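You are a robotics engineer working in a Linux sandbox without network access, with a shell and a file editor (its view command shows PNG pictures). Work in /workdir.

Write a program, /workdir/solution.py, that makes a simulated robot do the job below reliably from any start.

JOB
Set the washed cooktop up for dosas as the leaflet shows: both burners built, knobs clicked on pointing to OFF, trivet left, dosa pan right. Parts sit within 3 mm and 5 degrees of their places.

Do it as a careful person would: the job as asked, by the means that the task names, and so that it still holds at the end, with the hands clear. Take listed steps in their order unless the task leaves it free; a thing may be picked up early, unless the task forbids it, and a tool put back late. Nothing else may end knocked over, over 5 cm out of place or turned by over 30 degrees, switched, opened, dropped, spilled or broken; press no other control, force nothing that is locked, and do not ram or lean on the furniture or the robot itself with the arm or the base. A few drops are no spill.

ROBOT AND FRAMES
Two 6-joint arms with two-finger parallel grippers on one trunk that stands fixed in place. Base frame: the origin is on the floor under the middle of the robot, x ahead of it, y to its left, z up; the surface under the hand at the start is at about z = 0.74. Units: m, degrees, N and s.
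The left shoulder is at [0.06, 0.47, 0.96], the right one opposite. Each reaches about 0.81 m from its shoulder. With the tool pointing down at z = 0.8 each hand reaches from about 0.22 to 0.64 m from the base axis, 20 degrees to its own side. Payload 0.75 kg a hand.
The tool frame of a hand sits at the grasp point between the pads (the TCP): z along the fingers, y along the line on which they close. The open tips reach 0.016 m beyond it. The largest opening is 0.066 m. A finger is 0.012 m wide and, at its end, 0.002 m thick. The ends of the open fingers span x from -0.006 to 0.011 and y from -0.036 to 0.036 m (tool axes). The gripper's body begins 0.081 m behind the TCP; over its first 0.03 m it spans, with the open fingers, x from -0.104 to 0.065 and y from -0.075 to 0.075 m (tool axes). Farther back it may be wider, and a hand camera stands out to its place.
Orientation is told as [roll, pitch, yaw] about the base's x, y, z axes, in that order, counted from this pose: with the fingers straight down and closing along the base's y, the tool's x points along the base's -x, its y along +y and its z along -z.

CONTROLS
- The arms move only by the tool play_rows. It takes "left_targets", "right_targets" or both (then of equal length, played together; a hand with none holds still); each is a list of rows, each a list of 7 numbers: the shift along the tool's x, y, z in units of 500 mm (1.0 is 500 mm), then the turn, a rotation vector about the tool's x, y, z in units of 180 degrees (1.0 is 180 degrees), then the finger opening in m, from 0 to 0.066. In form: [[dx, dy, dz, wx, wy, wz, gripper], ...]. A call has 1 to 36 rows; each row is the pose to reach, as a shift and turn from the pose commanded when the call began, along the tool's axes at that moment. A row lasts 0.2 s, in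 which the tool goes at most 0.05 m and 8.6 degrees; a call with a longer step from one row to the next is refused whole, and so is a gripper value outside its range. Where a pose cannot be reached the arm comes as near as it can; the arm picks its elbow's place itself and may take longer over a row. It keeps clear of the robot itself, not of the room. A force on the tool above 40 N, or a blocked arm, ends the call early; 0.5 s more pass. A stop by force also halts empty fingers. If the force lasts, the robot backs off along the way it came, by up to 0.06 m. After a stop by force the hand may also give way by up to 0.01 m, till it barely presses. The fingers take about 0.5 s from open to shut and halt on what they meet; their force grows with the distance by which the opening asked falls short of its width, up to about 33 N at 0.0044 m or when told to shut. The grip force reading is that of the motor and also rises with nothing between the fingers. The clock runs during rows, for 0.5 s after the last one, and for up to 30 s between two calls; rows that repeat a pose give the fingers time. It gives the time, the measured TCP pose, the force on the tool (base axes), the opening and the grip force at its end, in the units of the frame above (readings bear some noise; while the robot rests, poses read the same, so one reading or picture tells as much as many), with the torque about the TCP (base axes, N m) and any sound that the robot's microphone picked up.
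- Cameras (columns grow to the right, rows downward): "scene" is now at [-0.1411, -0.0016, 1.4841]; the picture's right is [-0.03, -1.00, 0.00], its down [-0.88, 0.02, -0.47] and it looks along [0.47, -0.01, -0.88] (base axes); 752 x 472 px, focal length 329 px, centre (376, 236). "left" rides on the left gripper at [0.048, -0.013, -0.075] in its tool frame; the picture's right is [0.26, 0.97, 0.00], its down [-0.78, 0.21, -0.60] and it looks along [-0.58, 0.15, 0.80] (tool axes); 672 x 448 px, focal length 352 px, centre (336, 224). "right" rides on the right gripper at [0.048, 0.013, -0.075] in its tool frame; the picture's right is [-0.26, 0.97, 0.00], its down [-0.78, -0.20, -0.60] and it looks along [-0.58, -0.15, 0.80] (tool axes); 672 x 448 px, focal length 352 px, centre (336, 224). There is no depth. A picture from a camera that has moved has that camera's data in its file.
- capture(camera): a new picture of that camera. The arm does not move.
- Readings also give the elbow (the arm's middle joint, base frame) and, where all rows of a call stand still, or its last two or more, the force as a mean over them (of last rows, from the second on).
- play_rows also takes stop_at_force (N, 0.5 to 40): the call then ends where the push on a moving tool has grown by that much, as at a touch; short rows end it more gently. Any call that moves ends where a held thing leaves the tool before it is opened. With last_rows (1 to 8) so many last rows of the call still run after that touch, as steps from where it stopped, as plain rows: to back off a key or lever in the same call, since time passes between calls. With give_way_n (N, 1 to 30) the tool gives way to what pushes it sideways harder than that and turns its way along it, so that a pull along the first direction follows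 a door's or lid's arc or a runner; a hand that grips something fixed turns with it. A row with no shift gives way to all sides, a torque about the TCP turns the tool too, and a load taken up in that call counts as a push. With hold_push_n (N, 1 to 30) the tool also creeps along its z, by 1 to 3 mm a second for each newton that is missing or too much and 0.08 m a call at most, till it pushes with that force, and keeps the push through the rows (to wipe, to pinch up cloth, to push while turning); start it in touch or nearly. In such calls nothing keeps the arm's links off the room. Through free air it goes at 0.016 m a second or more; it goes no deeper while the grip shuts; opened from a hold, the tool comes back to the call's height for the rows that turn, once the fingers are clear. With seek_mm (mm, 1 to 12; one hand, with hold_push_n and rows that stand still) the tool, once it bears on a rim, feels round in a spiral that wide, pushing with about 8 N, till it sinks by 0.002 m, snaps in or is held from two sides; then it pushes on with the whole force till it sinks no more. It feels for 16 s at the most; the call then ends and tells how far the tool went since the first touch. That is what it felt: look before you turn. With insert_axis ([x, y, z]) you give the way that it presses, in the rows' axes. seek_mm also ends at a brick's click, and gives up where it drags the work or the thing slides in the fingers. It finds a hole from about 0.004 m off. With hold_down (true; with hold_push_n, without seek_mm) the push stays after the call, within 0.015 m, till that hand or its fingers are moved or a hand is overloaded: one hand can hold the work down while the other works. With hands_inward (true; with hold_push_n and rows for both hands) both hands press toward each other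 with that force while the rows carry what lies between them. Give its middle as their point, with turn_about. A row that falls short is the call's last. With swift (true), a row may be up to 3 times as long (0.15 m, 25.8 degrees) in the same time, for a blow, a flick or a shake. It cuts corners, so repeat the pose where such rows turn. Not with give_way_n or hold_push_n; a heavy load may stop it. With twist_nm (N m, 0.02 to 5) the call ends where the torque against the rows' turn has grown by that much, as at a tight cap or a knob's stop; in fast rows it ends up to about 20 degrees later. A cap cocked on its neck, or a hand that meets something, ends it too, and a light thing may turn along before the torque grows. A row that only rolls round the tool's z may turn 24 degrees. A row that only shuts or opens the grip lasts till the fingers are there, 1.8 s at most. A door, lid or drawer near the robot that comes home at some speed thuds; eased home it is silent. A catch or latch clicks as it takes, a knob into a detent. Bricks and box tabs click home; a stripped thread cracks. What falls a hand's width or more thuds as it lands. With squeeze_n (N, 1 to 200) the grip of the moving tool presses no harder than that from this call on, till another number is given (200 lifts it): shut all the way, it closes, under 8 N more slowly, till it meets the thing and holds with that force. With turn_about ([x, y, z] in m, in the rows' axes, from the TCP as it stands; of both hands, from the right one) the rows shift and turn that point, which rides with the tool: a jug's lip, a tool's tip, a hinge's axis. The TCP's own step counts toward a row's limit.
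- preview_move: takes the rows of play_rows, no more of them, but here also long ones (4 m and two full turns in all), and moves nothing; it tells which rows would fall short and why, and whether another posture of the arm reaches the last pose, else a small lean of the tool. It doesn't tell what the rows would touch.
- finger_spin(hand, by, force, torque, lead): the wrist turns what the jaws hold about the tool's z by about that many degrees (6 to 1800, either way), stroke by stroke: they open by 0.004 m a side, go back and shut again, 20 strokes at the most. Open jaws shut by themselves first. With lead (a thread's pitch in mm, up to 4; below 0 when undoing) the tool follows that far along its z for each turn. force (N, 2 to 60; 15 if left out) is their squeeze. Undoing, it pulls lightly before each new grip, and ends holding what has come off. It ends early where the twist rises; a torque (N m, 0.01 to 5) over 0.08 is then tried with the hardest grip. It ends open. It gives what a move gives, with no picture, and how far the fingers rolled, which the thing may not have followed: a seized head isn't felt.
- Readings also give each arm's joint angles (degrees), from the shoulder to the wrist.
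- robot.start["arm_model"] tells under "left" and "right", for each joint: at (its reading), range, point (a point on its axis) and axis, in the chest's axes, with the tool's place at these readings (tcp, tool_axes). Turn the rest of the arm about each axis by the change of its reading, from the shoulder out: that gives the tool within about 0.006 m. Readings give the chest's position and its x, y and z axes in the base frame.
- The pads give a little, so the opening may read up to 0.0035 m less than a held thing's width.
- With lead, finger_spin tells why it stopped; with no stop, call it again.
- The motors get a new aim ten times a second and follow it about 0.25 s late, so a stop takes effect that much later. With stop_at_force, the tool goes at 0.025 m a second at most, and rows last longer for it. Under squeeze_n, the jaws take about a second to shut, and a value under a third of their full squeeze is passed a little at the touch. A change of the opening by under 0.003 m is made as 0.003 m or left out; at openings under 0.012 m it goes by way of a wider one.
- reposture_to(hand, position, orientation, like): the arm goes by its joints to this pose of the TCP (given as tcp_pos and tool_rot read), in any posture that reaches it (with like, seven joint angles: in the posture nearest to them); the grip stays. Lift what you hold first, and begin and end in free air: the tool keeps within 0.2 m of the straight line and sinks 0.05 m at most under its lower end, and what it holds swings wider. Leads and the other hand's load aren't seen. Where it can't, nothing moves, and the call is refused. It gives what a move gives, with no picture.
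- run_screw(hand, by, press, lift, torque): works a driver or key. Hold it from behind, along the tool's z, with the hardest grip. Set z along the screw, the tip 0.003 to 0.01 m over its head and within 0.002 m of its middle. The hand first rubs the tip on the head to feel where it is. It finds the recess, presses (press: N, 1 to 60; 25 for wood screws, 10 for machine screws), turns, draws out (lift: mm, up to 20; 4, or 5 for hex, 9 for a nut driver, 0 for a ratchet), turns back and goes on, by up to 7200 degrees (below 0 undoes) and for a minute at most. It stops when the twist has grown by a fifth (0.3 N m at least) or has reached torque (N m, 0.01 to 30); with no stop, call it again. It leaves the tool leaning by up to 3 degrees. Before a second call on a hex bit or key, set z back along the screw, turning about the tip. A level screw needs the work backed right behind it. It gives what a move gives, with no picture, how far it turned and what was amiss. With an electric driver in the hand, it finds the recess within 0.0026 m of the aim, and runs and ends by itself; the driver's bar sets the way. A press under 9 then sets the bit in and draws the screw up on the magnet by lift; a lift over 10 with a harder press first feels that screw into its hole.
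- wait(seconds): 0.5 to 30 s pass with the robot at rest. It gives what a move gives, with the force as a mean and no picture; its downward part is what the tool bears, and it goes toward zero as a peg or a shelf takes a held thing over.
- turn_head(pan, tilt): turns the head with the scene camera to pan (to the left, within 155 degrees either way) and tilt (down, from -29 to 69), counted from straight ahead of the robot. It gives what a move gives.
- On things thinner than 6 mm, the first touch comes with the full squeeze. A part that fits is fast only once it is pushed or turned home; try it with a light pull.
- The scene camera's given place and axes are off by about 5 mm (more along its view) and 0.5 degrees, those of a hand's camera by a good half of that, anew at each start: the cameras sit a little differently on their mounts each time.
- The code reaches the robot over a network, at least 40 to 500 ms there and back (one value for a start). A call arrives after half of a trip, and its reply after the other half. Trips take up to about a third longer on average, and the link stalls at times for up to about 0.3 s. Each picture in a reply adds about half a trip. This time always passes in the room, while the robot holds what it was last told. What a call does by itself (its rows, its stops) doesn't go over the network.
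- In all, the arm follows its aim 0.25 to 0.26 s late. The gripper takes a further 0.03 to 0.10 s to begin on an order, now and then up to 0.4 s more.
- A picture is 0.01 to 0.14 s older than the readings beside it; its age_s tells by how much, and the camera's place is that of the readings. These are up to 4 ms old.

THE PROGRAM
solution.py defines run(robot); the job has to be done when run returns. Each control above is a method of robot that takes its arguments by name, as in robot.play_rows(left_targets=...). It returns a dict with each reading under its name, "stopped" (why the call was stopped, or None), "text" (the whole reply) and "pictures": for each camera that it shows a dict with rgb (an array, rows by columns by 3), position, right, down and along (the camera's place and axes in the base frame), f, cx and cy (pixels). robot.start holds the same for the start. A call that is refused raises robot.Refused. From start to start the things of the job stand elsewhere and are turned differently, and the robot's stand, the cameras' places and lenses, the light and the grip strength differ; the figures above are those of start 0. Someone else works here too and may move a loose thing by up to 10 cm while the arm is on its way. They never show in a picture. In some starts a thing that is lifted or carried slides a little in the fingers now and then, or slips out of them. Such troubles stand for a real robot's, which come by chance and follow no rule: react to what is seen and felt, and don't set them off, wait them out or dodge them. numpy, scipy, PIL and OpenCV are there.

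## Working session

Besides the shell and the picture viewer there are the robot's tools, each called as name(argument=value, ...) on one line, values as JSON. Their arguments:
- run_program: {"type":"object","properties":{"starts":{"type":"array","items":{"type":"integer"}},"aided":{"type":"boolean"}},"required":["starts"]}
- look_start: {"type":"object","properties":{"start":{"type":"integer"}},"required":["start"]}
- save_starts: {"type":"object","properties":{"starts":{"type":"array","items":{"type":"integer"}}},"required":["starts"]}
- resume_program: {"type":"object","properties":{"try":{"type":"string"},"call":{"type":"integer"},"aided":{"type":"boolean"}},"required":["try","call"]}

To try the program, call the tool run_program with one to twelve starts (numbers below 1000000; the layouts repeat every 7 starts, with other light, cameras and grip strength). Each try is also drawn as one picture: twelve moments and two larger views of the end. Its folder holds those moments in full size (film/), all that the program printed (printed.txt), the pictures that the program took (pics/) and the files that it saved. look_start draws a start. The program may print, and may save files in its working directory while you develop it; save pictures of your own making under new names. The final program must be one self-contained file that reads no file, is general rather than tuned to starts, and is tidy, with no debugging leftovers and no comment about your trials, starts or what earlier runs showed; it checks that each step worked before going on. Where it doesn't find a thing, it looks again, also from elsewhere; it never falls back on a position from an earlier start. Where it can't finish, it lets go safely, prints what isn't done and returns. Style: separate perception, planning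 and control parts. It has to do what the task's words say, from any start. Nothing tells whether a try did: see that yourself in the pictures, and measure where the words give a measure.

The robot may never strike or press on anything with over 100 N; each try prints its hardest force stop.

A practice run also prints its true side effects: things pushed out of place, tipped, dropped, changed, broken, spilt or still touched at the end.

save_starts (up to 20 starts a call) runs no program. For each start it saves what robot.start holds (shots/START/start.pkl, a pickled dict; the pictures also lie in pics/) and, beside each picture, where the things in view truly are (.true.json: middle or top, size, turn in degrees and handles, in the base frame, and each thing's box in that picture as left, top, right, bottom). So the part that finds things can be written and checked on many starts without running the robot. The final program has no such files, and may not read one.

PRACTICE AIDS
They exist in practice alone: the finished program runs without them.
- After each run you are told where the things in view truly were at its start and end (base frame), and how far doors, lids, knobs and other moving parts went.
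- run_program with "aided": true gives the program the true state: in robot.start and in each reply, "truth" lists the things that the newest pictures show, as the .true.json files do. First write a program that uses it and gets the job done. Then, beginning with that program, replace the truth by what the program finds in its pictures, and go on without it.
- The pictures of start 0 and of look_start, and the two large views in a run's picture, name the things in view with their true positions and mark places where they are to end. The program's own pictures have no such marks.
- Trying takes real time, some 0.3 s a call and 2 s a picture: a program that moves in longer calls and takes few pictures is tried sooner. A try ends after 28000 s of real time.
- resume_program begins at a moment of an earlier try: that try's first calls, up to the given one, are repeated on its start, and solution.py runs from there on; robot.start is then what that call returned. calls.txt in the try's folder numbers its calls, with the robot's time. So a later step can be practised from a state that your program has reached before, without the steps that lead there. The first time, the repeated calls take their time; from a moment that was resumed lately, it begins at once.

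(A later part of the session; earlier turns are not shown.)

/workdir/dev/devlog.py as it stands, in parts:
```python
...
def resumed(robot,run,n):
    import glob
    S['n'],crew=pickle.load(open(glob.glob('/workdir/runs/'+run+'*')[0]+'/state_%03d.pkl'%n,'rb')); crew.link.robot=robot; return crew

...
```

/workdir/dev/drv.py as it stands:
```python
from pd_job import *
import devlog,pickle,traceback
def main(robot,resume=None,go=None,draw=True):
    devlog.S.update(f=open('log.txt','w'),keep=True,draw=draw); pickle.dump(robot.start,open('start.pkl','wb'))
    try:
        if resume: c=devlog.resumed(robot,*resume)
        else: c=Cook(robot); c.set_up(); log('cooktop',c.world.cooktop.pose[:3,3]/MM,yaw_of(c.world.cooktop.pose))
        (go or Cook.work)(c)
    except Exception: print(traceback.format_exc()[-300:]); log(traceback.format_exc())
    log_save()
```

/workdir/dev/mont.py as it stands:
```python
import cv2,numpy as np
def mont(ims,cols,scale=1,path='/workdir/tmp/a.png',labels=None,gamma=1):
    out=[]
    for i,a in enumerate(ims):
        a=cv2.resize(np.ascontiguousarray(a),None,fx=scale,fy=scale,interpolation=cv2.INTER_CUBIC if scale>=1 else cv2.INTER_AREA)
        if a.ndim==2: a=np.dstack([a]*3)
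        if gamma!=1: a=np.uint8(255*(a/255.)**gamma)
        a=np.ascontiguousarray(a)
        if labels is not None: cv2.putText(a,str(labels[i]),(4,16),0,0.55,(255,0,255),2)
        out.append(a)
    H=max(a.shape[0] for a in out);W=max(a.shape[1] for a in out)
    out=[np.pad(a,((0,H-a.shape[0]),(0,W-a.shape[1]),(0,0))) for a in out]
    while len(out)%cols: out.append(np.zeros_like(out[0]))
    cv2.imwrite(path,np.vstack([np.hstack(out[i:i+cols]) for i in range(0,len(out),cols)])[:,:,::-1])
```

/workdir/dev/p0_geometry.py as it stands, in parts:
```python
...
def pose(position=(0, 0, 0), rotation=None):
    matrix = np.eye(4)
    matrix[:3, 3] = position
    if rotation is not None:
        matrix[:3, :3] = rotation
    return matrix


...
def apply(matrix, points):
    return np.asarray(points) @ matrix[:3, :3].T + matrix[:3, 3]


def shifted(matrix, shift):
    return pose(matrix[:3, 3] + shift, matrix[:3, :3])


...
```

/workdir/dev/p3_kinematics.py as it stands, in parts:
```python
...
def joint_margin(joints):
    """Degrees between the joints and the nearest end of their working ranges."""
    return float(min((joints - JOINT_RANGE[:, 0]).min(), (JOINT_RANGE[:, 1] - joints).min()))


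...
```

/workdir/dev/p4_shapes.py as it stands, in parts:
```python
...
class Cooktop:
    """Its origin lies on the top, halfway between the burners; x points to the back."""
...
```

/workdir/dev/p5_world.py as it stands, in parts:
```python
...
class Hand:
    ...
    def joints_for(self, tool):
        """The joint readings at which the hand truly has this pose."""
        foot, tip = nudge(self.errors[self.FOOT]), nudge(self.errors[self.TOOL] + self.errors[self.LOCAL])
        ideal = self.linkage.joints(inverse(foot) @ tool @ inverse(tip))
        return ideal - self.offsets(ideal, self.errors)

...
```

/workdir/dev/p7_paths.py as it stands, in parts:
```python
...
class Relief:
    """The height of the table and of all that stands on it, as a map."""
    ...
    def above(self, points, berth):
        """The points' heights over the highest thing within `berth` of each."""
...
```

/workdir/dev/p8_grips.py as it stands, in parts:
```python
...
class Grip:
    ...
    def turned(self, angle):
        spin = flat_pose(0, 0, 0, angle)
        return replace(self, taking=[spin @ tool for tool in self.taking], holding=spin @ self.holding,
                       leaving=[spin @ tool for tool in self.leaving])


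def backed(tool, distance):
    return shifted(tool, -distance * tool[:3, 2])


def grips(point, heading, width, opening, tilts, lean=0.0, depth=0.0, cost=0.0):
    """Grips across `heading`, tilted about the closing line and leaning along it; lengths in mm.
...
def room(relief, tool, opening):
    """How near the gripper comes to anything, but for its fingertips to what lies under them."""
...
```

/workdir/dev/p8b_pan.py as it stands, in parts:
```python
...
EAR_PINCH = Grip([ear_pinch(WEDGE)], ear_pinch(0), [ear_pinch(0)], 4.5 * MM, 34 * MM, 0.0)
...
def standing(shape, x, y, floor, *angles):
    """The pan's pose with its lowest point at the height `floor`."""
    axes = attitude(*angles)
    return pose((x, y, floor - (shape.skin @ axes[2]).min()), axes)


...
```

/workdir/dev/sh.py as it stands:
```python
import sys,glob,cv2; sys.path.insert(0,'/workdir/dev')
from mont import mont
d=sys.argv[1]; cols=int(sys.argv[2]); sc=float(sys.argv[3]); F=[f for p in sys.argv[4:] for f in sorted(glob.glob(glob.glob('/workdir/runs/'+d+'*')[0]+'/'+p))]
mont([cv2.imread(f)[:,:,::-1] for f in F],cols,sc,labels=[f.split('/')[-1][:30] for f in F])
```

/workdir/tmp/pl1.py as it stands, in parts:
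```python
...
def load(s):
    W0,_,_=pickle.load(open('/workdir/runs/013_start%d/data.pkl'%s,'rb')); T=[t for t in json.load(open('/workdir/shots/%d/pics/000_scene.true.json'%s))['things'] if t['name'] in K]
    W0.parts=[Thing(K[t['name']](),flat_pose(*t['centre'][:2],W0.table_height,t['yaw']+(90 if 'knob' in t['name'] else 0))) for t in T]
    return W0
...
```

resume_program(try="048_start2", call=498, aided=true)

```text
start 2: the program ran to its end; ended at 1298 s after 62 calls; force stops 0; side effects: hob pan is still touched; picture: runs/054_start2/film.png
truly, at the start (base frame, m): burner cup middle [0.385, 0.119, 0.776], turned -100.0 degrees; washed drip tray middle [0.328, 0.26, 0.747], turned -88.0 degrees; brass burner crown middle [0.384, -0.092, 0.748], turned -91.0 degrees; washed pan support middle [0.646, 0.378, 0.755], turned -80.0 degrees; burner cup middle [0.39, 0.034, 0.776], turned -87.0 degrees; washed drip tray middle [0.327, -0.429, 0.747], turned -85.0 degrees; brass burner crown middle [0.261, -0.017, 0.748], turned -84.0 degrees; washed pan support middle [0.396, 0.511, 0.755], turned -36.0 degrees; washed trivet middle [0.314, -0.242, 0.745], turned -110.0 degrees; washed dosa pan middle [0.645, -0.43, 0.753], turned -12.0 degrees; cooktop knob middle [0.3, 0.107, 0.756], turned -21.0 degrees; cooktop knob middle [0.289, -0.121, 0.756], turned -160.0 degrees
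truly, at the end (base frame, m): washed drip tray middle [0.637, 0.134, 0.83], turned 58.0 degrees; brass burner crown middle [0.636, -0.135, 0.838], turned -31.0 degrees; washed pan support middle [0.637, -0.134, 0.85], turned -136.0 degrees; burner cup middle [0.635, -0.135, 0.8], turned -67.0 degrees; washed drip tray middle [0.635, -0.135, 0.83], turned -73.0 degrees; brass burner crown middle [0.636, 0.135, 0.838], turned 25.0 degrees; washed pan support middle [0.637, 0.135, 0.85], turned 136.0 degrees; washed trivet middle [0.635, 0.133, 0.866], turned -90.0 degrees; washed dosa pan middle [0.328, -0.167, 0.849], turned -87.0 degrees; cooktop knob middle [0.469, 0.135, 0.853], turned -90.0 degrees; cooktop knob middle [0.469, -0.135, 0.853], turned -93.0 degrees
~~~~~~~~~~^^^^^^^^^^^^^^^^^^^^^^^
  File "/workdir/dev/pc_pan.py", line 109, in move_pan
    self.join(left, pan)
    ~~~~~~~~~^^^^^^^^^^^
  File "/workdir/dev/pc_pan.py", line 82, in join
    raise Setback("the pan is not where it should stand")
p9_arm.Setback: the pan is not where it should stand
```

```bash
cd /workdir; dev/lg 054_start2 60 220; grep "  fit" runs/054*/log.txt | tail -4 | cut -c1-220; ls runs/054*/fits | tail
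```

```text
[498 0s] pan at [ 639.22 -432.65  741.12] -12.8
[504 1174s] at grip [-1.67 -1.26  0.3   0.31 -0.2  -0.12] dz -1.12
[505 1175s] rim gap 4.4
[508 1184s] wanted [ 420.   -540.    741.11] -52.9 got [ 412.77 -532.65  740.53] -52.3 True
[508 1184s] TRUTH dragged Pan [ 420. -528.  753.] z [740. 766.] yaw -47 tilt 0 | est-true [-7.2  -4.59  0.58] dyaw -5.27 lean 0.313
[513 1194s] pan at [ 415.92 -532.17  741.16] -47.5
[513 1194s] TRUTH fetch Pan [ 420. -528.  753.] z [740. 766.] yaw -47 tilt 0 | est-true [-4.06 -4.18  1.21] dyaw -0.494 lean 0.105
[518 1204s] at grip [-0.19 -2.11  1.31  0.07  0.06  0.26] dz -2.44
[519 1206s] rim gap 4.4
[521 1211s] wanted [ 340.   -520.    741.07] -73 got [ 353.02 -529.02  740.42] -73.8 True
[521 1211s] TRUTH dragged Pan [ 361. -524.  753.] z [740. 766.] yaw -78 tilt 0 | est-true [-7.94 -5.06  0.47] dyaw 4.19 lean 0.242
[526 1220s] pan at [ 354.78 -527.29  741.07] -78.6
[526 1220s] TRUTH fetch Pan [ 361. -524.  753.] z [740. 766.] yaw -78 tilt 0 | est-true [-6.16 -3.33  1.12] dyaw -0.603 lean 0.291
[532 1233s] at grip [-0.43 -1.51  0.94  0.07  0.03 -0.1 ] dz -1.75
[533 1234s] rim gap 4.4
[535 1237s] wanted [ 340.   -520.    740.93] -73 got [ 353.17 -528.36  740.53] -73.6 True
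[535 1237s] TRUTH dragged Pan [ 360. -524.  753.] z [740. 766.] yaw -79 tilt 0 | est-true [-6.79 -4.41  0.58] dyaw 5.36 lean 0.273
[540 1246s] pan at [ 353.9  -527.14  740.92] -78.9
[540 1246s] TRUTH fetch Pan [ 360. -524.  753.] z [740. 766.] yaw -79 tilt 0 | est-true [-6.05 -3.18  0.97] dyaw 0.117 lean 0.289
[540 1246s] CHECKPOINT 540
[545 1257s] at ear [ 0.3  -0.72 -2.95 -0.23 -0.02  0.28]
[546 1259s] ear gap 21.8
[547 1264s] reared 5.6 [ 7.8  -0.02  6.49] [-2.02 -1.24  1.45] [1.5, -1.8, -4.5]
[548 1264s] TRUTH reared Pan [ 371. -504.  804.] z [683. 925.] yaw -77 tilt 32 | est-true [-1.96 -9.02 -7.88] dyaw -9.37 lean 39.4
[549 1269s] reared 4.1 [ 2.39 -2.73  0.44] [-0.12 -0.6   0.43] [2.0, 1.2, -8.9]
[550 1269s] TRUTH reared Pan [ 364. -462.  860.] z [ 667. 1053.] yaw -78 tilt 60 | est-true [-4.81 -6.23  1.75] dyaw -21 lean 59.6
[551 1274s] reared 4.1 [-1.47 -0.91 -3.26] [0.44 0.06 0.07] [-0.5, -0.7, -8.0]
[552 1274s] TRUTH reared Pan [ 361. -454.  861.] z [ 650. 1072.] yaw -79 tilt 79 | est-true [-6.43 -7.75  1.83] dyaw -35.3 lean 79.8
[553 1281s] reared 7 [ 3.19  3.92 -1.1 ] [-0.13  0.56 -1.35] [2.2, -2.2, -2.0]
[554 1281s] TRUTH reared Pan [ 367. -568.  848.] z [709. 987.] yaw -70 tilt 65 | est-true [11.44 -2.93 11.73] dyaw 0.308 lean 74.5
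[556 1292s] reared 6.3 [ 4.53 -7.45  0.57] [-0.62 -0.82 -0.35] [0.5, -4.7, 2.8]
[557 1292s] TRUTH reared Pan [ 328. -168.  849.] z [710. 988.] yaw -86 tilt 66 | est-true [-13.58  -8.15   9.66] dyaw 9.89 lean 74.5
[557 1292s] CHECKPOINT 557
p9_arm.Setback: the pan is not where it should stand

[544 1254s]   fit right dosa pan  OK sup 0.786 len 126 sur 1.1 [ 0.52  0.16 -0.27 -0.05 -0.01  0.  ] sd [0.16 0.32 0.47 0.14 0.17 0.17]
[558 1292s]   fit scene dosa pan  OK sup 0.709 len 101 sur 2.08 [-5.64  1.12 -4.03  6.22  4.02  1.4 ] sd [3.4  6.03 1.81 0.29 0.32 1.61]
[560 1298s]   fit left dosa pan  BAD sup 0.391 len 172 sur 2.65 [ 8.16 14.6   4.38 -0.25  0.13 -0.09] sd [0.93 0.22 0.45 0.17 0.13 0.25]
[560 1298s]   fit left dosa pan  BAD sup 0.452 len 174 sur 2.46 [15.95 14.06  2.85  0.55 -0.97 -4.92] sd [2.91 0.24 1.41 0.21 0.26 0.44]
526_dosa_pan.jpg
528_dosa_pan.jpg
530_dosa_pan.jpg
535_dosa_pan.jpg
540_cooktop_BAD.jpg
540_dosa_pan.jpg
542_dosa_pan.jpg
544_dosa_pan.jpg
558_dosa_pan.jpg
560_dosa_pan_BAD.jpg
```

View /workdir/runs/054_start2/film.png

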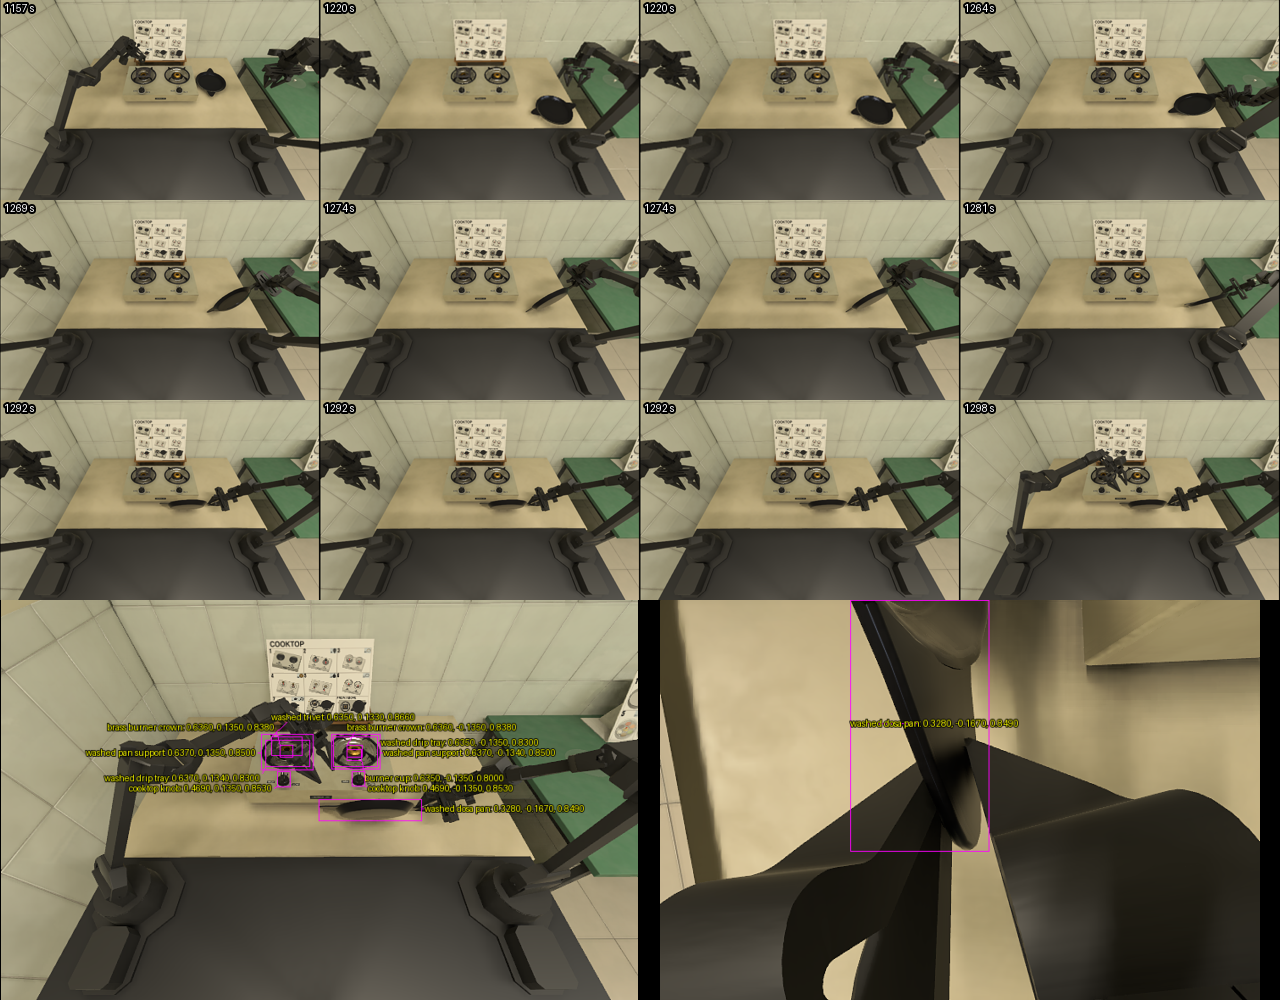

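```bash
cd /workdir; python3 dev/sh.py 054 2 0.8 'fits/558*' 'fits/560*' 'fits/544*' 'fits/535*'
```

```text
(no output)
```

View /workdir/tmp/a.png

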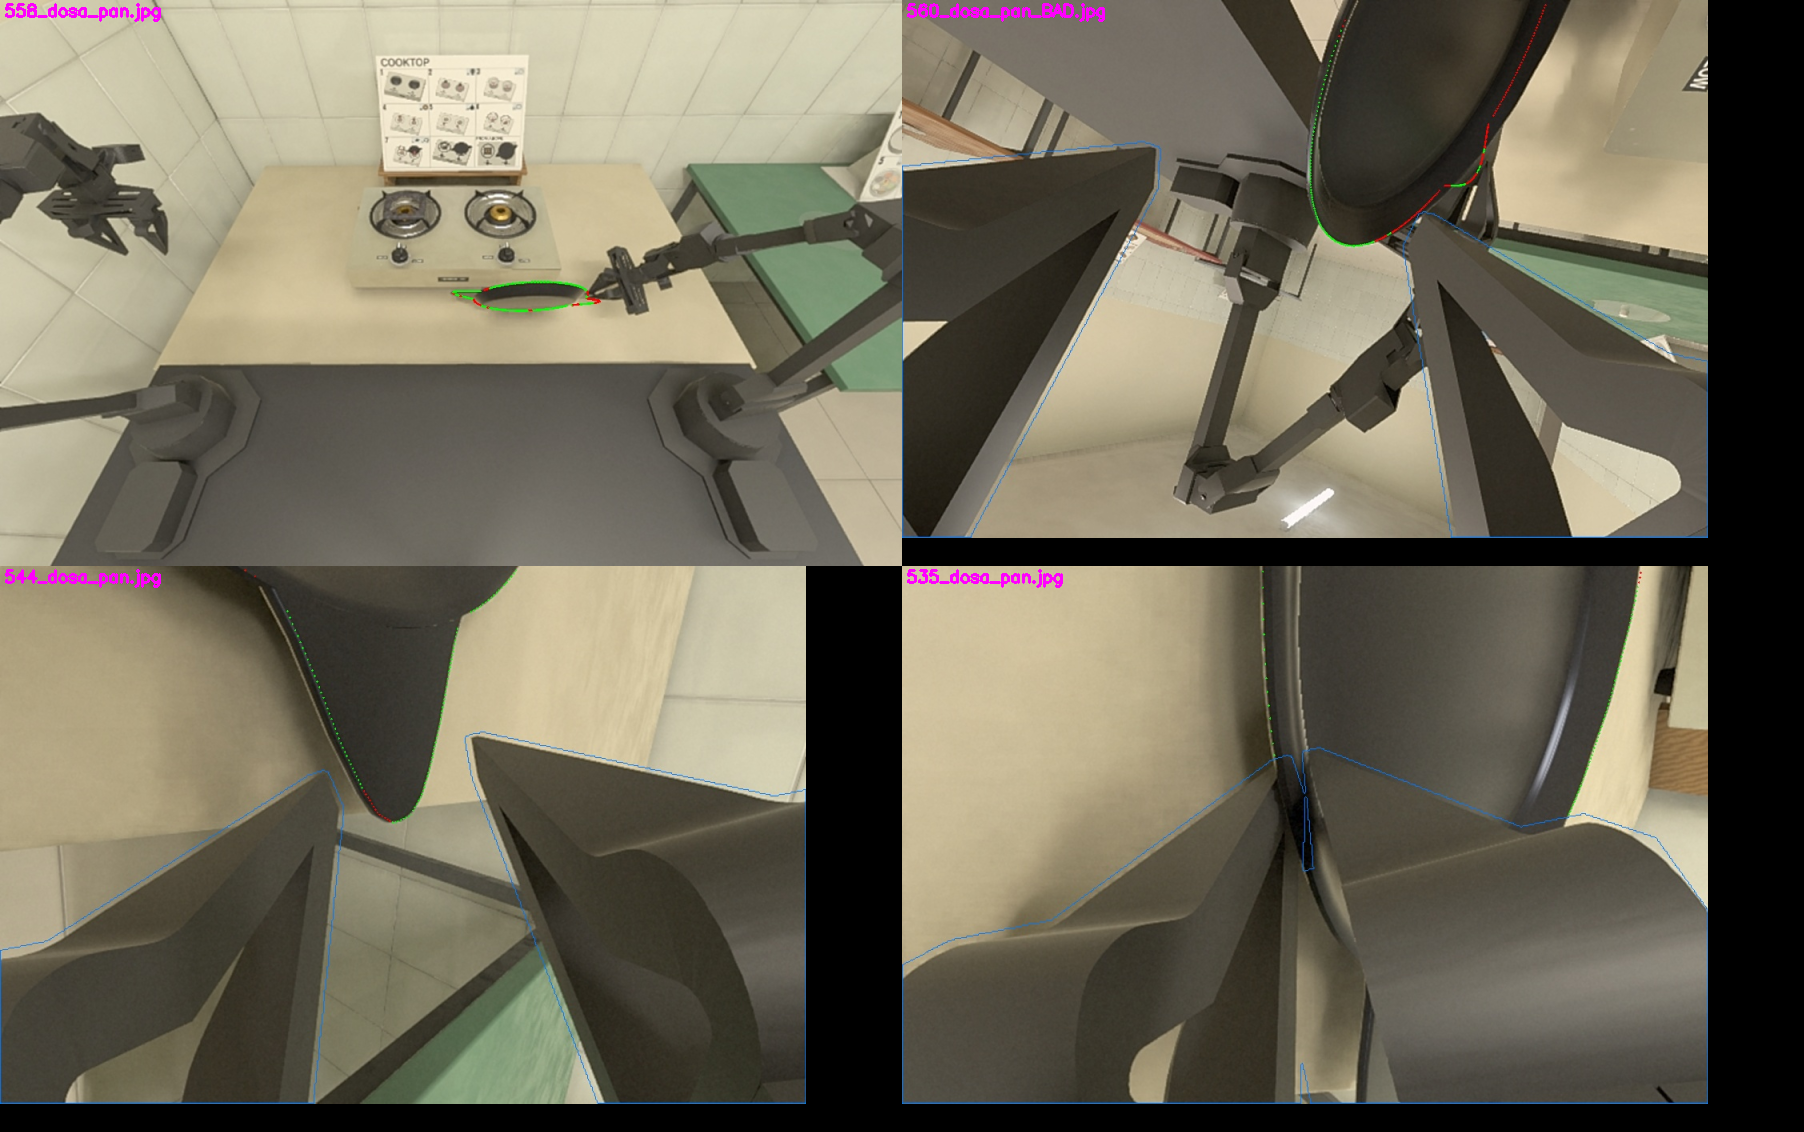

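```bash
cd /workdir/dev; cat > ../tmp/t_meet.py <<'E'
import sys; sys.path.insert(0,'/workdir/dev')
from drv import *
import p8b_pan as PP
Ws=[]
for run,n in (('048_start2',498),('048_start3',306)):
    c=devlog.resumed(None,run,n); W=c.world
    pan=[p for p in W.parts if type(p.shape) is Pan][0]
    for p in W.parts:
        if p is not pan and p not in c.seated: p.pose=None
    # supports/trivet/knobs in place
    used=set()
    for pl in c.places[:-1]:
        p=pl.part if pl.part is not None and pl.part not in used else [q for q in W.parts if type(q.shape) is pl.kind and q not in used and q.pose is None][0]
        used.add(p); p.pose=W.cooktop.pose@pl.seat
    Ws.append((W,pan,Relief(W,[pan]),W.cooktop.pose@c.places[-1].seat))
pickle.dump(Ws,open('/workdir/tmp/Ws.pkl','wb'))
def chk(hand,relief,tools,op):
    m=min(joint_margin(hand.joints_for(t)) for t in tools)
    if m<0: return m,0
    return m,min(room(relief,t,op) for t in tools)
G=[(az,i,g.turned(az)) for az in (202,210,220,230) for i,g in enumerate(grips((112,0,14.5),90,4.7,24,(-30,-15,0,15,30),lean=47,depth=11))]
print('final feasibility')
for az,i,g in G:
    r=[chk(W.hands['left'],R,[goal@g.holding,backed(goal@g.holding,.04),shifted(goal@g.holding,.03*UP)],.024) for W,pan,R,goal in Ws]
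    if min(x[0] for x in r)>0: print(az,(-30,-15,0,15,30)[i//2],i%2,['%.0f %.0f'%(a,b*1000) for a,b in r])
print('right',[chk(W.hands['right'],R,[goal@EAR_PINCH.holding,backed(goal@EAR_PINCH.holding,.04),shifted(goal@EAR_PINCH.holding,.03*UP)],.016) for W,pan,R,goal in Ws])
E
python3 ../tmp/t_meet.py
```

```text
final feasibility
202 0 0 ['12 18', '9 18']
202 0 1 ['12 18', '10 18']
202 15 0 ['11 18', '11 18']
202 15 1 ['10 2', '11 2']
202 30 0 ['3 2', '7 2']
202 30 1 ['1 0', '5 0']
210 0 0 ['9 18', '2 18']
210 0 1 ['10 18', '6 18']
210 15 0 ['12 18', '10 18']
210 15 1 ['12 18', '11 18']
210 30 0 ['9 18', '10 18']
210 30 1 ['8 0', '9 0']
220 15 0 ['10 18', '6 18']
220 15 1 ['10 18', '7 18']
220 30 0 ['11 18', '8 18']
220 30 1 ['11 5', '8 5']
230 30 0 ['8 18', '6 18']
230 30 1 ['7 5', '7 5']
right [(16.71211858228415, 0.0125), (22.009899881714375, 0.0125)]
```

```bash
cd /workdir/dev; cat > ../tmp/t_meet2.py <<'E'
import sys; sys.path.insert(0,'/workdir/dev')
from drv import *
import p8b_pan as PP
Ws=pickle.load(open('/workdir/tmp/Ws.pkl','rb'))
def chk(hand,relief,tools,op):
    m=min(joint_margin(hand.joints_for(t)) for t in tools)
    if m<0: return m,0
    return m,min(room(relief,t,op) for t in tools)
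G={(az,t,s):grips((112,0,14.5),90,4.7,24,(t,),lean=47,depth=11)[s].turned(az) for az,t,s in ((202,0,0),(202,0,1),(202,15,0),(210,15,0),(210,15,1),(210,30,0),(220,30,0))}
res=[]
for roll in (75,80,85,90,95):
  best={}
  for pitch,yaw,y in product((-20,-10,0,10,20),(-95,-90,-83,-75,-68),(-.21,-.17,-.13,-.09)):
    ms={k:[] for k in G}; mr=[]
    for W,pan,R,goal in Ws:
        lane=(0.185+apply(W.cooktop.pose,(Cooktop.FRONT,0,0))[0])/2-0.01
        P=standing(pan.shape,lane,y,W.table_height,yaw,pitch,roll)
        clear=R.above(apply(P,pan.shape.skin),.03).min()>-.002
        m,r=chk(W.hands['right'],R,[P@EAR_PINCH.holding,shifted(P@EAR_PINCH.holding,.15*UP)],.01); mr.append(m if r>.01 and clear else -9)
        for k,g in G.items():
            m,r=chk(W.hands['left'],R,[P@g.holding,backed(P@g.holding,.06),shifted(P@g.holding,.15*UP)],.024); ms[k].append(m if r>.01 else -9)
    for k in G:
        sc=min(min(ms[k]),min(mr))
        if sc>best.get(k,(-99,))[0]: best[k]=(round(sc,1),pitch,yaw,y,np.round(ms[k]),np.round(mr))
  for k in G: print(roll,k,*best[k])
E
python3 ../tmp/t_meet2.py
```

```text
75 (202, 0, 0) 25.8 -20 -75 -0.13 [31. 36.] [26. 29.]
75 (202, 0, 1) 25.8 -20 -75 -0.13 [33. 36.] [26. 29.]
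75 (202, 15, 0) 28.5 -20 -75 -0.17 [29. 31.] [29. 32.]
75 (210, 15, 0) 25.8 -20 -75 -0.13 [34. 37.] [26. 29.]
75 (210, 15, 1) 27.1 -20 -75 -0.17 [27. 31.] [29. 32.]
75 (210, 30, 0) 29.1 -20 -75 -0.17 [29. 32.] [29. 32.]
75 (220, 30, 0) 28.9 -20 -75 -0.17 [29. 32.] [29. 32.]
80 (202, 0, 0) 31.6 0 -68 -0.17 [33. 35.] [32. 33.]
80 (202, 0, 1) 31.6 0 -68 -0.17 [33. 35.] [32. 33.]
80 (202, 15, 0) 29.1 -20 -75 -0.13 [33. 36.] [29. 31.]
80 (210, 15, 0) 31.6 0 -68 -0.17 [32. 34.] [32. 33.]
80 (210, 15, 1) 31.6 0 -68 -0.17 [32. 33.] [32. 33.]
80 (210, 30, 0) 29.1 -20 -75 -0.13 [34. 36.] [29. 31.]
80 (220, 30, 0) 31.6 0 -68 -0.17 [32. 34.] [32. 33.]
85 (202, 0, 0) 36.0 0 -68 -0.13 [36. 38.] [36. 38.]
85 (202, 0, 1) 35.6 0 -68 -0.13 [36. 37.] [36. 38.]
85 (202, 15, 0) 32.7 -20 -75 -0.13 [33. 35.] [33. 35.]
85 (210, 15, 0) 35.5 0 -68 -0.09 [38. 36.] [36. 37.]
85 (210, 15, 1) 35.5 0 -68 -0.09 [38. 40.] [36. 37.]
85 (210, 30, 0) 33.1 -20 -75 -0.13 [33. 36.] [33. 35.]
85 (220, 30, 0) 35.5 0 -68 -0.09 [38. 36.] [36. 37.]
90 (202, 0, 0) 37.9 0 -68 -0.09 [38. 40.] [42. 42.]
90 (202, 0, 1) 34.2 -10 -75 -0.09 [36. 39.] [34. 36.]
90 (202, 15, 0) 33.6 -10 -75 -0.09 [34. 36.] [34. 36.]
90 (210, 15, 0) 36.6 0 -68 -0.09 [37. 38.] [42. 42.]
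90 (210, 15, 1) 36.1 0 -68 -0.09 [36. 38.] [42. 42.]
90 (210, 30, 0) 33.2 -10 -75 -0.09 [33. 35.] [34. 36.]
90 (220, 30, 0) 36.6 0 -68 -0.09 [37. 38.] [42. 42.]
95 (202, 0, 0) 35.7 0 -68 -0.09 [36. 38.] [38. 37.]
95 (202, 0, 1) 24.7 -10 -68 -0.21 [25. 27.] [37. 35.]
95 (202, 15, 0) 32.0 -10 -75 -0.09 [32. 34.] [40. 41.]
95 (210, 15, 0) 34.4 0 -68 -0.09 [34. 36.] [38. 37.]
95 (210, 15, 1) 34.0 0 -68 -0.09 [34. 36.] [38. 37.]
95 (210, 30, 0) 31.7 -10 -75 -0.09 [32. 34.] [40. 41.]
95 (220, 30, 0) 35.2 -10 -75 -0.09 [35. 38.] [40. 41.]
```

```bash
cd /workdir/dev; cat p1_edges.py; cat viz.py
```

```text
from p0_geometry import *  #dev

# ======================================================================================
# Perception 1: fitting the outline of a known shape to the edges in a picture.
# ======================================================================================

GREY, YELLOW = 0, 1
DIRECTIONS = 16


@dataclass
class Outline:
    """Edge points of a shape. `sign` is +1 where the picture is brighter on the `out` side,
    -1 where it is darker there and 0 where it may be either."""
    points: np.ndarray
    tangent: np.ndarray
    out: np.ndarray
    sign: np.ndarray
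    channel: np.ndarray
    weight: np.ndarray

    @staticmethod
    def of(points, tangent, out, sign, channel=GREY, weight=1.0):
        count = len(points)
        return Outline(points, np.broadcast_to(tangent, (count, 3)), np.broadcast_to(out, (count, 3)),
                       np.full(count, sign), np.full(count, channel), np.full(count, weight))

    @staticmethod
    def join(outlines):
        return Outline(*(np.concatenate(column) for column in zip(*(vars(o).values() for o in outlines))))

    def __getitem__(self, keep):
        return Outline(*(column[keep] for column in vars(self).values()))

    def __len__(self):
        return len(self.points)

    def moved(self, frame):
        axes = frame[:3, :3].T
        return Outline(apply(frame, self.points), self.tangent @ axes, self.out @ axes,
                       self.sign, self.channel, self.weight)


class Picture:
    """A camera picture; `blocked` marks the pixels that the robot itself covers."""

    def __init__(self, data):
        self.focal = float(data["f"])
        self.centre = np.array([data["cx"] - 0.5, data["cy"] - 0.5])
        left, _, right = np.linalg.svd(np.array([data["right"], data["down"], data["along"]], float).T)
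        self.camera = pose(data["position"], left @ right)
        self.prepare(data["rgb"])

    def with_pixels(self, rgb):
        other = copy.copy(self)
        other.prepare(rgb)
        return other

    def prepare(self, rgb):
        self.rgb = np.uint8(rgb)
        self.height, self.width = self.rgb.shape[:2]
        self.blocked = np.zeros((self.height, self.width), np.uint8)
        colour = self.rgb.astype(np.float32)
        grey = cv2.GaussianBlur(colour @ np.float32([0.33, 0.45, 0.22]), (0, 0), 0.7)
        self.white = float(np.percentile(grey[::4, ::4], 90))
        smooth = cv2.GaussianBlur(colour, (0, 0), 0.9)
        yellow = 200 * (smooth[..., 0] - smooth[..., 2]) / (smooth[..., 0] + smooth[..., 2] + 40)
        self.channels = [grey * np.float32(200 / self.white), yellow]
        self.scales = [cv2.GaussianBlur(self.channels[GREY], (0, 0), 2) * 0.035 + 1.2, np.full_like(yellow, 5.0)]
        self._maps = {}

    def project(self, points):
        """Pixels of points that are given in the camera's frame."""
        return self.centre + self.focal * points[..., :2] / np.maximum(points[..., 2:], 1e-3)

    def rays(self, pixels):
        plane = (np.asarray(pixels, float) - self.centre) / self.focal
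        return np.concatenate([plane, np.ones_like(plane[..., :1])], -1)

    def sample(self, image, pixels):
        flat = np.float32(pixels).reshape(len(pixels), -1, 2)
        values = cv2.remap(image, flat[..., 0], flat[..., 1], cv2.INTER_LINEAR, borderMode=cv2.BORDER_REPLICATE)
        return values.reshape(pixels.shape[:-1])

    def shows(self, pixels, mask=None, border=3):
        column, row = np.moveaxis(np.rint(np.clip(pixels, -1, 9999)).astype(np.int32), -1, 0)
        inside = (column >= border) & (column < self.width - border) & (row >= border) & (row < self.height - border)
        mask = self.blocked if mask is None else mask
        return inside & (mask[np.clip(row, 0, self.height - 1), np.clip(column, 0, self.width - 1)] == 0)

    def edge_maps(self, channel, radius):
        """For each direction, how well an edge that faces that way shows within `radius` pixels;
        the second half of the stack is for edges of either sign."""
        if (channel, 0) not in self._maps:
            image = cv2.GaussianBlur(self.channels[channel], (0, 0), 0.7)
            across, down = (cv2.Sobel(image, cv2.CV_32F, *axis, scale=1 / 8) for axis in ((1, 0), (0, 1)))
            size = np.hypot(across, down) + 1e-6
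            strength = size ** 2 / (size ** 2 + self.scales[channel] ** 2)
            maps = []
            for angle in np.arange(DIRECTIONS) * 2 * np.pi / DIRECTIONS:
                facing = (across * np.float32(np.cos(angle)) + down * np.float32(np.sin(angle))) / size
                maps.append(np.uint8(255 * strength * np.clip((facing - 0.82) / 0.14, 0, 1)))
            half = DIRECTIONS // 2
            self._maps[channel, 0] = maps + [np.maximum(maps[i], maps[i + half]) for i in range(half)]
        if (channel, radius) not in self._maps:
            kernel = cv2.getStructuringElement(cv2.MORPH_ELLIPSE, (2 * radius + 1,) * 2)
            self._maps[channel, radius] = np.array([cv2.dilate(m, kernel) for m in self._maps[channel, 0]])
        return self._maps[channel, radius]


@dataclass
class Fit:
    """A shape's pose in the camera's frame, with the share of its outline that was found there."""
    pose: np.ndarray
    covariance: np.ndarray
    support: float = 0.0
    length: float = 0.0
    surprise: float = 0.0

    @property
    def merit(self):
        return self.support - 0.004 * self.surprise ** 2


class Trace:
    """An outline as it falls on the picture: pixels, normals, and their change with a nudge."""

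    def __init__(self, picture, outline, placed, mask=None, whole=False, most=np.inf, step=2.5):
        points = apply(placed, outline.points)
        pixels = picture.project(points)
        keep = np.flatnonzero((points[:, 2] > 0.02) & (whole | picture.shows(pixels, mask)))
        keep = keep[np.linspace(0, len(keep) - 1, min(len(keep), most)).astype(int)]
        outline, points, pixels = outline[keep], points[keep], pixels[keep]
        depth = points[:, 2]
        slope = np.zeros((len(points), 2, 3))
        slope[:, 0, 0] = slope[:, 1, 1] = 1
        slope[:, :, 2] = -points[:, :2] / depth[:, None]
        slope = (slope * (picture.focal / depth)[:, None, None]) @ placed[:3, :3]
        along = np.einsum("nij,nj->ni", slope, outline.tangent)
        normal = unit(np.c_[along[:, 1], -along[:, 0]])
        normal *= np.where(np.einsum("ni,nij,nj->n", normal, slope, outline.out) < 0, -1, 1)[:, None]
        self.outline, self.points, self.pixels, self.normal = outline, points, pixels, normal
        self.weight = outline.weight * np.minimum(np.linalg.norm(along, axis=1) / step, 1.0)
        self.motion = np.concatenate([slope, np.cross(outline.points[:, None], slope)], axis=2)
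        self.across = np.einsum("ni,nij->nj", normal, self.motion)


def nearest_edges(picture, trace, reach):
    """For each point: the offset along its normal to the likeliest edge, and how clear that edge is."""
    offsets = np.arange(-np.ceil(reach) - 2, np.ceil(reach) + 2.1, 0.5)
    along = trace.normal[:, ::-1] * [1, -1]
    pixels = (trace.pixels[:, None, None] + offsets[None, :, None, None] * trace.normal[:, None, None]
              + np.array([-1.2, 0, 1.2])[None, None, :, None] * along[:, None, None])
    slope = np.zeros((len(pixels), len(offsets) - 2))
    for channel in np.unique(trace.outline.channel):
        these = trace.outline.channel == channel
        profile = picture.sample(picture.channels[channel], pixels[these]).mean(2)
        scale = picture.sample(picture.scales[channel], trace.pixels[these][:, None])
        slope[these] = (profile[:, 2:] - profile[:, :-2]) / scale
    sign = trace.outline.sign[:, None]
    slope = np.where(sign == 0, np.abs(slope), np.maximum(slope * sign, 0))
    slope = cv2.GaussianBlur(slope, (5, 1), 0.9)
    before, middle, after = slope[:, :-2], slope[:, 1:-1], slope[:, 2:]
    place = offsets[2:-2] + 0.25 * (after - before) / np.maximum(2 * middle - before - after, 1e-6)
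    clear = np.where((middle >= before) & (middle > after), middle ** 2 / (middle ** 2 + 1), 0)
    best = np.argmax(clear * middle ** 0.25 * np.exp(-(place / reach) ** 2), axis=1)
    rows = np.arange(len(best))
    return np.clip(place[rows, best], -2 * reach, 2 * reach), clear[rows, best]


def refine(picture, shape, start, expected, covariance, mask=None, reaches=(6, 4, 3, 2, 1.5, 1.5)):
    """Pulls the shape's outline from `start` onto the picture's edges, held by what was expected."""
    placed, stiffness = start, np.linalg.inv(covariance)
    slack = max(1.2, shape.roughness * picture.focal / norm(start[:3, 3]))
    for reach in np.maximum(reaches, 1.25 * slack):
        trace = Trace(picture, shape.outline(inverse(placed)[:3, 3]), placed, mask)
        if len(trace.pixels) < 8:
            return Fit(expected, covariance)
        offset, clear = nearest_edges(picture, trace, reach)
        gone, step = difference(expected, placed), np.zeros(6)
        for _ in range(4):
            miss = offset - trace.across @ step
            weight = trace.weight * clear / (1 + (miss / (0.4 * reach)) ** 2) ** 2 / (0.5 * reach) ** 2
            information = (trace.across.T * weight) @ trace.across + stiffness
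            step = np.linalg.solve(information, (trace.across.T * weight) @ offset - stiffness @ gone)
        placed = placed @ nudge(step)
    found = np.minimum(1.6 * clear, 1) * np.exp(-(miss / slack) ** 2)
    gone = difference(expected, placed)
    length = float(trace.weight.sum())
    return Fit(placed, np.linalg.inv(information), float(found @ trace.weight) / (length + 5), length,
               float(np.sqrt(gone @ stiffness @ gone)))


def edge_strength(picture, trace, pixels, radius):
    """How well each of the trace's points lies on an edge, for each set of pixels in `pixels`."""
    sign = trace.outline.sign
    facing = trace.normal * np.where(sign < 0, -1, 1)[:, None]
    layer = np.rint(np.arctan2(facing[:, 1], facing[:, 0]) * DIRECTIONS / (2 * np.pi)).astype(int) % DIRECTIONS
    layer = np.where(sign == 0, DIRECTIONS + layer % (DIRECTIONS // 2), layer)
    column = np.clip(np.rint(pixels[..., 0]).astype(np.int32), 0, picture.width - 1)
    row = np.clip(np.rint(pixels[..., 1]).astype(np.int32), 0, picture.height - 1)
    strength = np.zeros(row.shape, np.float32)
    for channel in np.unique(trace.outline.channel):
        these = trace.outline.channel == channel
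        strength[:, these] = picture.edge_maps(channel, radius)[layer[these], row[:, these], column[:, these]]
    return strength / 255


def guesses(picture, shape, expected, covariance, mask, count):
    """The poses within the expected spread at which the outline matches best, on a coarse grid."""
    trace = Trace(picture, shape.outline(inverse(expected)[:3, 3]), expected, mask, most=160)
    if len(trace.pixels) < 8:
        return [], 0
    root = np.linalg.cholesky(covariance)
    share = np.sqrt(trace.weight / trace.weight.sum())[:, None]
    _, sizes, axes = np.linalg.svd(share * trace.across @ root, full_matrices=False)
    for radius in (2, 3, 4, 6, 8, 11):
        halves = np.floor(2.6 * sizes / radius + 0.4).astype(int)
        if np.prod(2.0 * halves + 1) < 16000:
            break
    grid = np.stack(np.meshgrid(*(np.arange(-h, h + 1) * radius / max(s, 1e-9) for h, s in zip(halves, sizes))), -1)
    grid = grid.reshape(-1, 6)
    grid = grid[np.linalg.norm(grid, axis=1) < 3.3]
    deltas = grid @ axes @ root.T
    pixels = np.float32(trace.pixels) + (np.float32(deltas) @ np.float32(trace.motion).reshape(-1, 6).T
                                         ).reshape(len(grid), -1, 2)
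    score = edge_strength(picture, trace, pixels, radius) @ trace.weight / trace.weight.sum() - 0.006 * (grid ** 2).sum(1)
    best = []
    for _ in range(count if radius < 6 else 3 * count):
        index = np.argmax(score)
        if np.isfinite(score[index]):
            best.append(expected @ nudge(deltas[index]))
        score[np.linalg.norm((grid - grid[index]) * sizes, axis=1) < 1.8 * radius] = -np.inf
    return best, radius


def locate(picture, shape, expected, covariance, mask=None, count=4):
    """Finds the shape near its expected pose (camera frame); `covariance` is in the shape's axes."""
    starts, radius = guesses(picture, shape, expected, covariance, mask, count)
    reaches = [r for r in (14, 10, 7, 5, 3.5) if r <= 1.8 * radius] + [2.5, 2, 1.5, 1.5]
    fits = [refine(picture, shape, start, expected, covariance, mask, reaches) for start in starts]
    return max(fits, key=lambda fit: fit.merit, default=Fit(expected, covariance))


def circle(radius, height, sign, channel=GREY, weight=1.0, step=1.2 * MM, centre=(0, 0), arc=(0, 360)):
    count = int(np.clip(radius * (arc[1] - arc[0]) * DEG / step, 12, 300))
    angle = (arc[0] + (np.arange(count) + 0.5) * (arc[1] - arc[0]) / count) * DEG
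    out = np.c_[np.cos(angle), np.sin(angle), 0 * angle]
    tangent = np.cross(UP, out) * radius * (arc[1] - arc[0]) * DEG / count
    return Outline.of(out * radius + [*centre, height], tangent, out, sign, channel, weight)


def segment(first, last, out, sign, channel=GREY, weight=1.0, step=1.2 * MM, trim=0.6 * MM):
    first, last = np.asarray(first, float), np.asarray(last, float)
    length, along = norm(last - first) - 2 * trim, unit(last - first)
    count = max(1, int(round(length / step)))
    points = first + (trim + (np.arange(count)[:, None] + 0.5) * length / count) * along
    return Outline.of(points, along * length / count, out, sign, channel, weight)


def chain(corners, sign, **options):
    """The sides between level corners that run counter-clockwise round a thing."""
    corners = np.asarray(corners, float)
    return Outline.join([segment(a, b, np.cross(b - a, UP), sign, **options) for a, b in zip(corners, corners[1:])])


def rectangle(x0, x1, y0, y1, height, sign, **options):
    return chain([(x, y, height) for x, y in ((x0, y0), (x1, y0), (x1, y1), (x0, y1), (x0, y0))], sign, **options)


def flanks(lower, upper, eye, sign, channel=GREY, weight=1.0, centre=(0, 0)):
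    """The two silhouette lines of an upright cone between two (radius, height) pairs."""
    slope = (lower[0] - upper[0]) / (upper[1] - lower[1])
    towards = eye[:2] - centre
    cosine = (lower[0] + slope * (lower[1] - eye[2])) / max(norm(towards), 1e-6)
    lines = []
    for side in (-1, 1) if abs(cosine) < 0.98 else ():
        angle = np.arctan2(towards[1], towards[0]) + side * np.arccos(cosine)
        out = np.array([np.cos(angle), np.sin(angle), 0])
        ends = [out * radius + [*centre, height] for radius, height in (lower, upper)]
        lines.append(segment(*ends, out + slope * UP, sign, channel, weight, step=MM))
    return lines


def prism(corners, low, high, eye, sign, **options):
    """The silhouette of a counter-clockwise polygon that is drawn out along z."""
    corners = np.asarray(corners, float)
    following = np.roll(corners, -1, 0)
    outs = unit(np.cross(np.c_[following - corners, np.zeros(len(corners))], UP))
    facing = ((eye[:2] - corners) * outs[:, :2]).sum(1) > 0
    lines = []
    for index, (first, last, out) in enumerate(zip(corners, following, outs)):
        for height, cap in ((low, -1), (high, 1)):
            if facing[index] != (cap * (eye[2] - height) > 0) and norm(last - first) > 1.5 * MM:
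                lines.append(segment((*first, height), (*last, height), out + cap * UP, sign, **options))
        if facing[index] != facing[index - 1] and high - low > 4 * MM:
            lines.append(segment((*first, low), (*first, high), out + outs[index - 1], sign, **options))
    return lines


def silhouette(core, half_width, half_height, eye, side):
    """The outer (side 1) or inner (side -1) silhouette of a level bar of oval section round a core line."""
    out = unit(core.out)
    normal = unit(np.cross(core.tangent, eye - core.points))
    normal *= side * np.where((normal * out).sum(1, keepdims=True) < 0, -1, 1)
    sideways, upward = half_width * (normal * out).sum(1, keepdims=True), half_height * normal[:, 2:]
    offset = (half_width * sideways * out + half_height * upward * UP) / np.hypot(sideways, upward)
    return replace(core, points=core.points + offset, out=normal)


def tinted(outline, sign, weight=1.0):
    """The same edges as they show in yellowness, which tells a grey thing from its shadow."""
    return Outline.of(outline.points, outline.tangent, outline.out, sign, YELLOW, weight)


class Lathe:
    """A body of revolution, from its counter-clockwise (radius, height) profile in mm."""
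    CELL = 0.25

    def __init__(self, profile, rims, step=1.2 * MM):
        self.profile = np.array(profile, float) * MM
        self.rims, self.step = rims, step
        cells = np.int32(np.rint(np.array(profile) / self.CELL))
        inside = np.zeros(cells.max(0)[::-1] + 2, np.uint8)
        cv2.fillPoly(inside, [cells], 1)
        self.inside = cv2.erode(inside, np.ones((3, 3), np.uint8))
        self.inside[0] = 0
        self.steps = np.geomspace(1.2 * MM, 2.2 * self.profile.max(), 26)

    def pierced(self, points, directions):
        samples = (points[:, None] + self.steps[:, None] * unit(directions)[:, None]) / (self.CELL * MM)
        row = np.clip(np.rint(samples[..., 2]), 0, self.inside.shape[0] - 1).astype(int)
        column = np.minimum(np.rint(np.hypot(samples[..., 0], samples[..., 1])), self.inside.shape[1] - 1).astype(int)
        return self.inside[row, column].any(1)

    def outline(self, eye, sign, channel=GREY, inner_weight=0.5):
        """Silhouettes take the given sign and channel; edges within the body may have either sign."""
        sides = np.roll(self.profile, -1, 0) - self.profile
        normals = unit(sides[:, ::-1] * [1, -1])
        lines = []
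        for index in self.rims:
            rim = circle(*self.profile[index], sign, channel, step=self.step)
            radial, upward = normals[index] + normals[index - 1]
            rim.out = rim.out * radial + UP * upward
            lines.append(rim)
        for corner, side in zip(self.profile, sides):
            if side[1] > 3 * MM:
                lines += flanks(corner, corner + side, eye, sign, channel)
        edges = Outline.join(lines)
        edges = edges[~self.pierced(edges.points, eye - edges.points)]
        inner = self.pierced(edges.points, edges.points - eye)
        edges.sign[inner], edges.channel[inner] = 0, GREY
        edges.weight[inner] *= inner_weight
        return edges
from p1_edges import *
from mont import mont
def overlay(pic,items,scale=2,crop=None,gamma=0.7,showmask=True):
    "items: (shape,pose,mask)"
    a=np.uint8(255*(pic.rgb/255.)**gamma); a=cv2.resize(a,None,fx=scale,fy=scale,interpolation=cv2.INTER_CUBIC); allp=[]
    for shape,P,mask in items:
        m=pic.blocked if mask is None else mask
        if showmask:
            for c in cv2.findContours(m,cv2.RETR_LIST,cv2.CHAIN_APPROX_NONE)[0]: cv2.polylines(a,[np.int32((c+.5)*scale)],True,(0,120,255),1)
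        t=Trace(pic,shape.outline(inverse(P)[:3,3]),P,mask)
        if len(t.pixels)==0: continue
        off,cl=nearest_edges(pic,t,1.5); allp.append(t.pixels)
        for p,o,c in zip(t.pixels,off,cl):
            q=(p+.5)*scale-.5; cv2.circle(a,(int(round(q[0]*8)),int(round(q[1]*8))),6,(0,255,0) if abs(o)<1 and c>.3 else (255,0,0),-1,shift=3)
    if crop and allp:
        p=np.vstack(allp); c=(p.min(0)+p.max(0))/2; x0=int(np.clip(c[0]-crop[0]/2,0,pic.width-crop[0])*scale); y0=int(np.clip(c[1]-crop[1]/2,0,pic.height-crop[1])*scale)
        a=a[y0:y0+int(crop[1]*scale),x0:x0+int(crop[0]*scale)]
    return a
def bundle(obs,make,par,free,iters=6,reach=(4,3,2.5,2,1.5,1.5),verbose=True):
    "obs: dicts pic,pose,expected,cov,mask,(arg). make(par,obs)->shape with a point count independent of par. Refines par and poses."
    par=dict(par)
    for it,rc in enumerate(reach):
        Hs=np.eye(len(free))*1e4; gs=np.zeros(len(free)); sup=[]
        for o in obs:
            sh=make(par,o); f=refine(o['pic'],sh,o['pose'],o['expected'],o['cov'],o.get('mask'),[rc,rc]); o['pose']=f.pose; o['fit']=f; sup.append(f.support)
            eye=inverse(f.pose)[:3,3]; t=Trace(o['pic'],sh.outline(eye),f.pose,o.get('mask'))
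            if len(t.pixels)<8: continue
            off,cl=nearest_edges(o['pic'],t,rc); w=t.weight*cl/(1+(off/(0.5*rc))**2)**2/0.75**2; J=[]
            from scipy.spatial import cKDTree
            for k in free:
                q=dict(par); q[k]+=1e-4; t2=make(q,o).outline(eye); d,i=cKDTree(t2.points).query(t.outline.points)
                p2=o['pic'].project(apply(f.pose,t2.points[i])); J.append(np.where(d<3e-3,((p2-t.pixels)*t.normal).sum(1)/1e-4,0))
            J=np.array(J).T; A=t.across; S=np.linalg.inv(o['cov']); Hp=(A.T*w)@A+S; B=(J.T*w)@A; gp=(A.T*w)@off-S@difference(o['expected'],f.pose)
            Hs+=(J.T*w)@J-B@np.linalg.solve(Hp,B.T); gs+=(J.T*w)@off-B@np.linalg.solve(Hp,gp)
        d=np.linalg.solve(Hs,gs); sd=np.sqrt(np.diag(np.linalg.inv(Hs)))
        for k,x in zip(free,d): par[k]+=np.clip(x,-.002,.002)
        if verbose and it==len(reach)-1: print('sup %.2f'%np.mean(sup),' '.join(f'{k}={par[k]*1000:.2f}({s*1000:.2f})' for k,s in zip(free,sd)))
    return par
```

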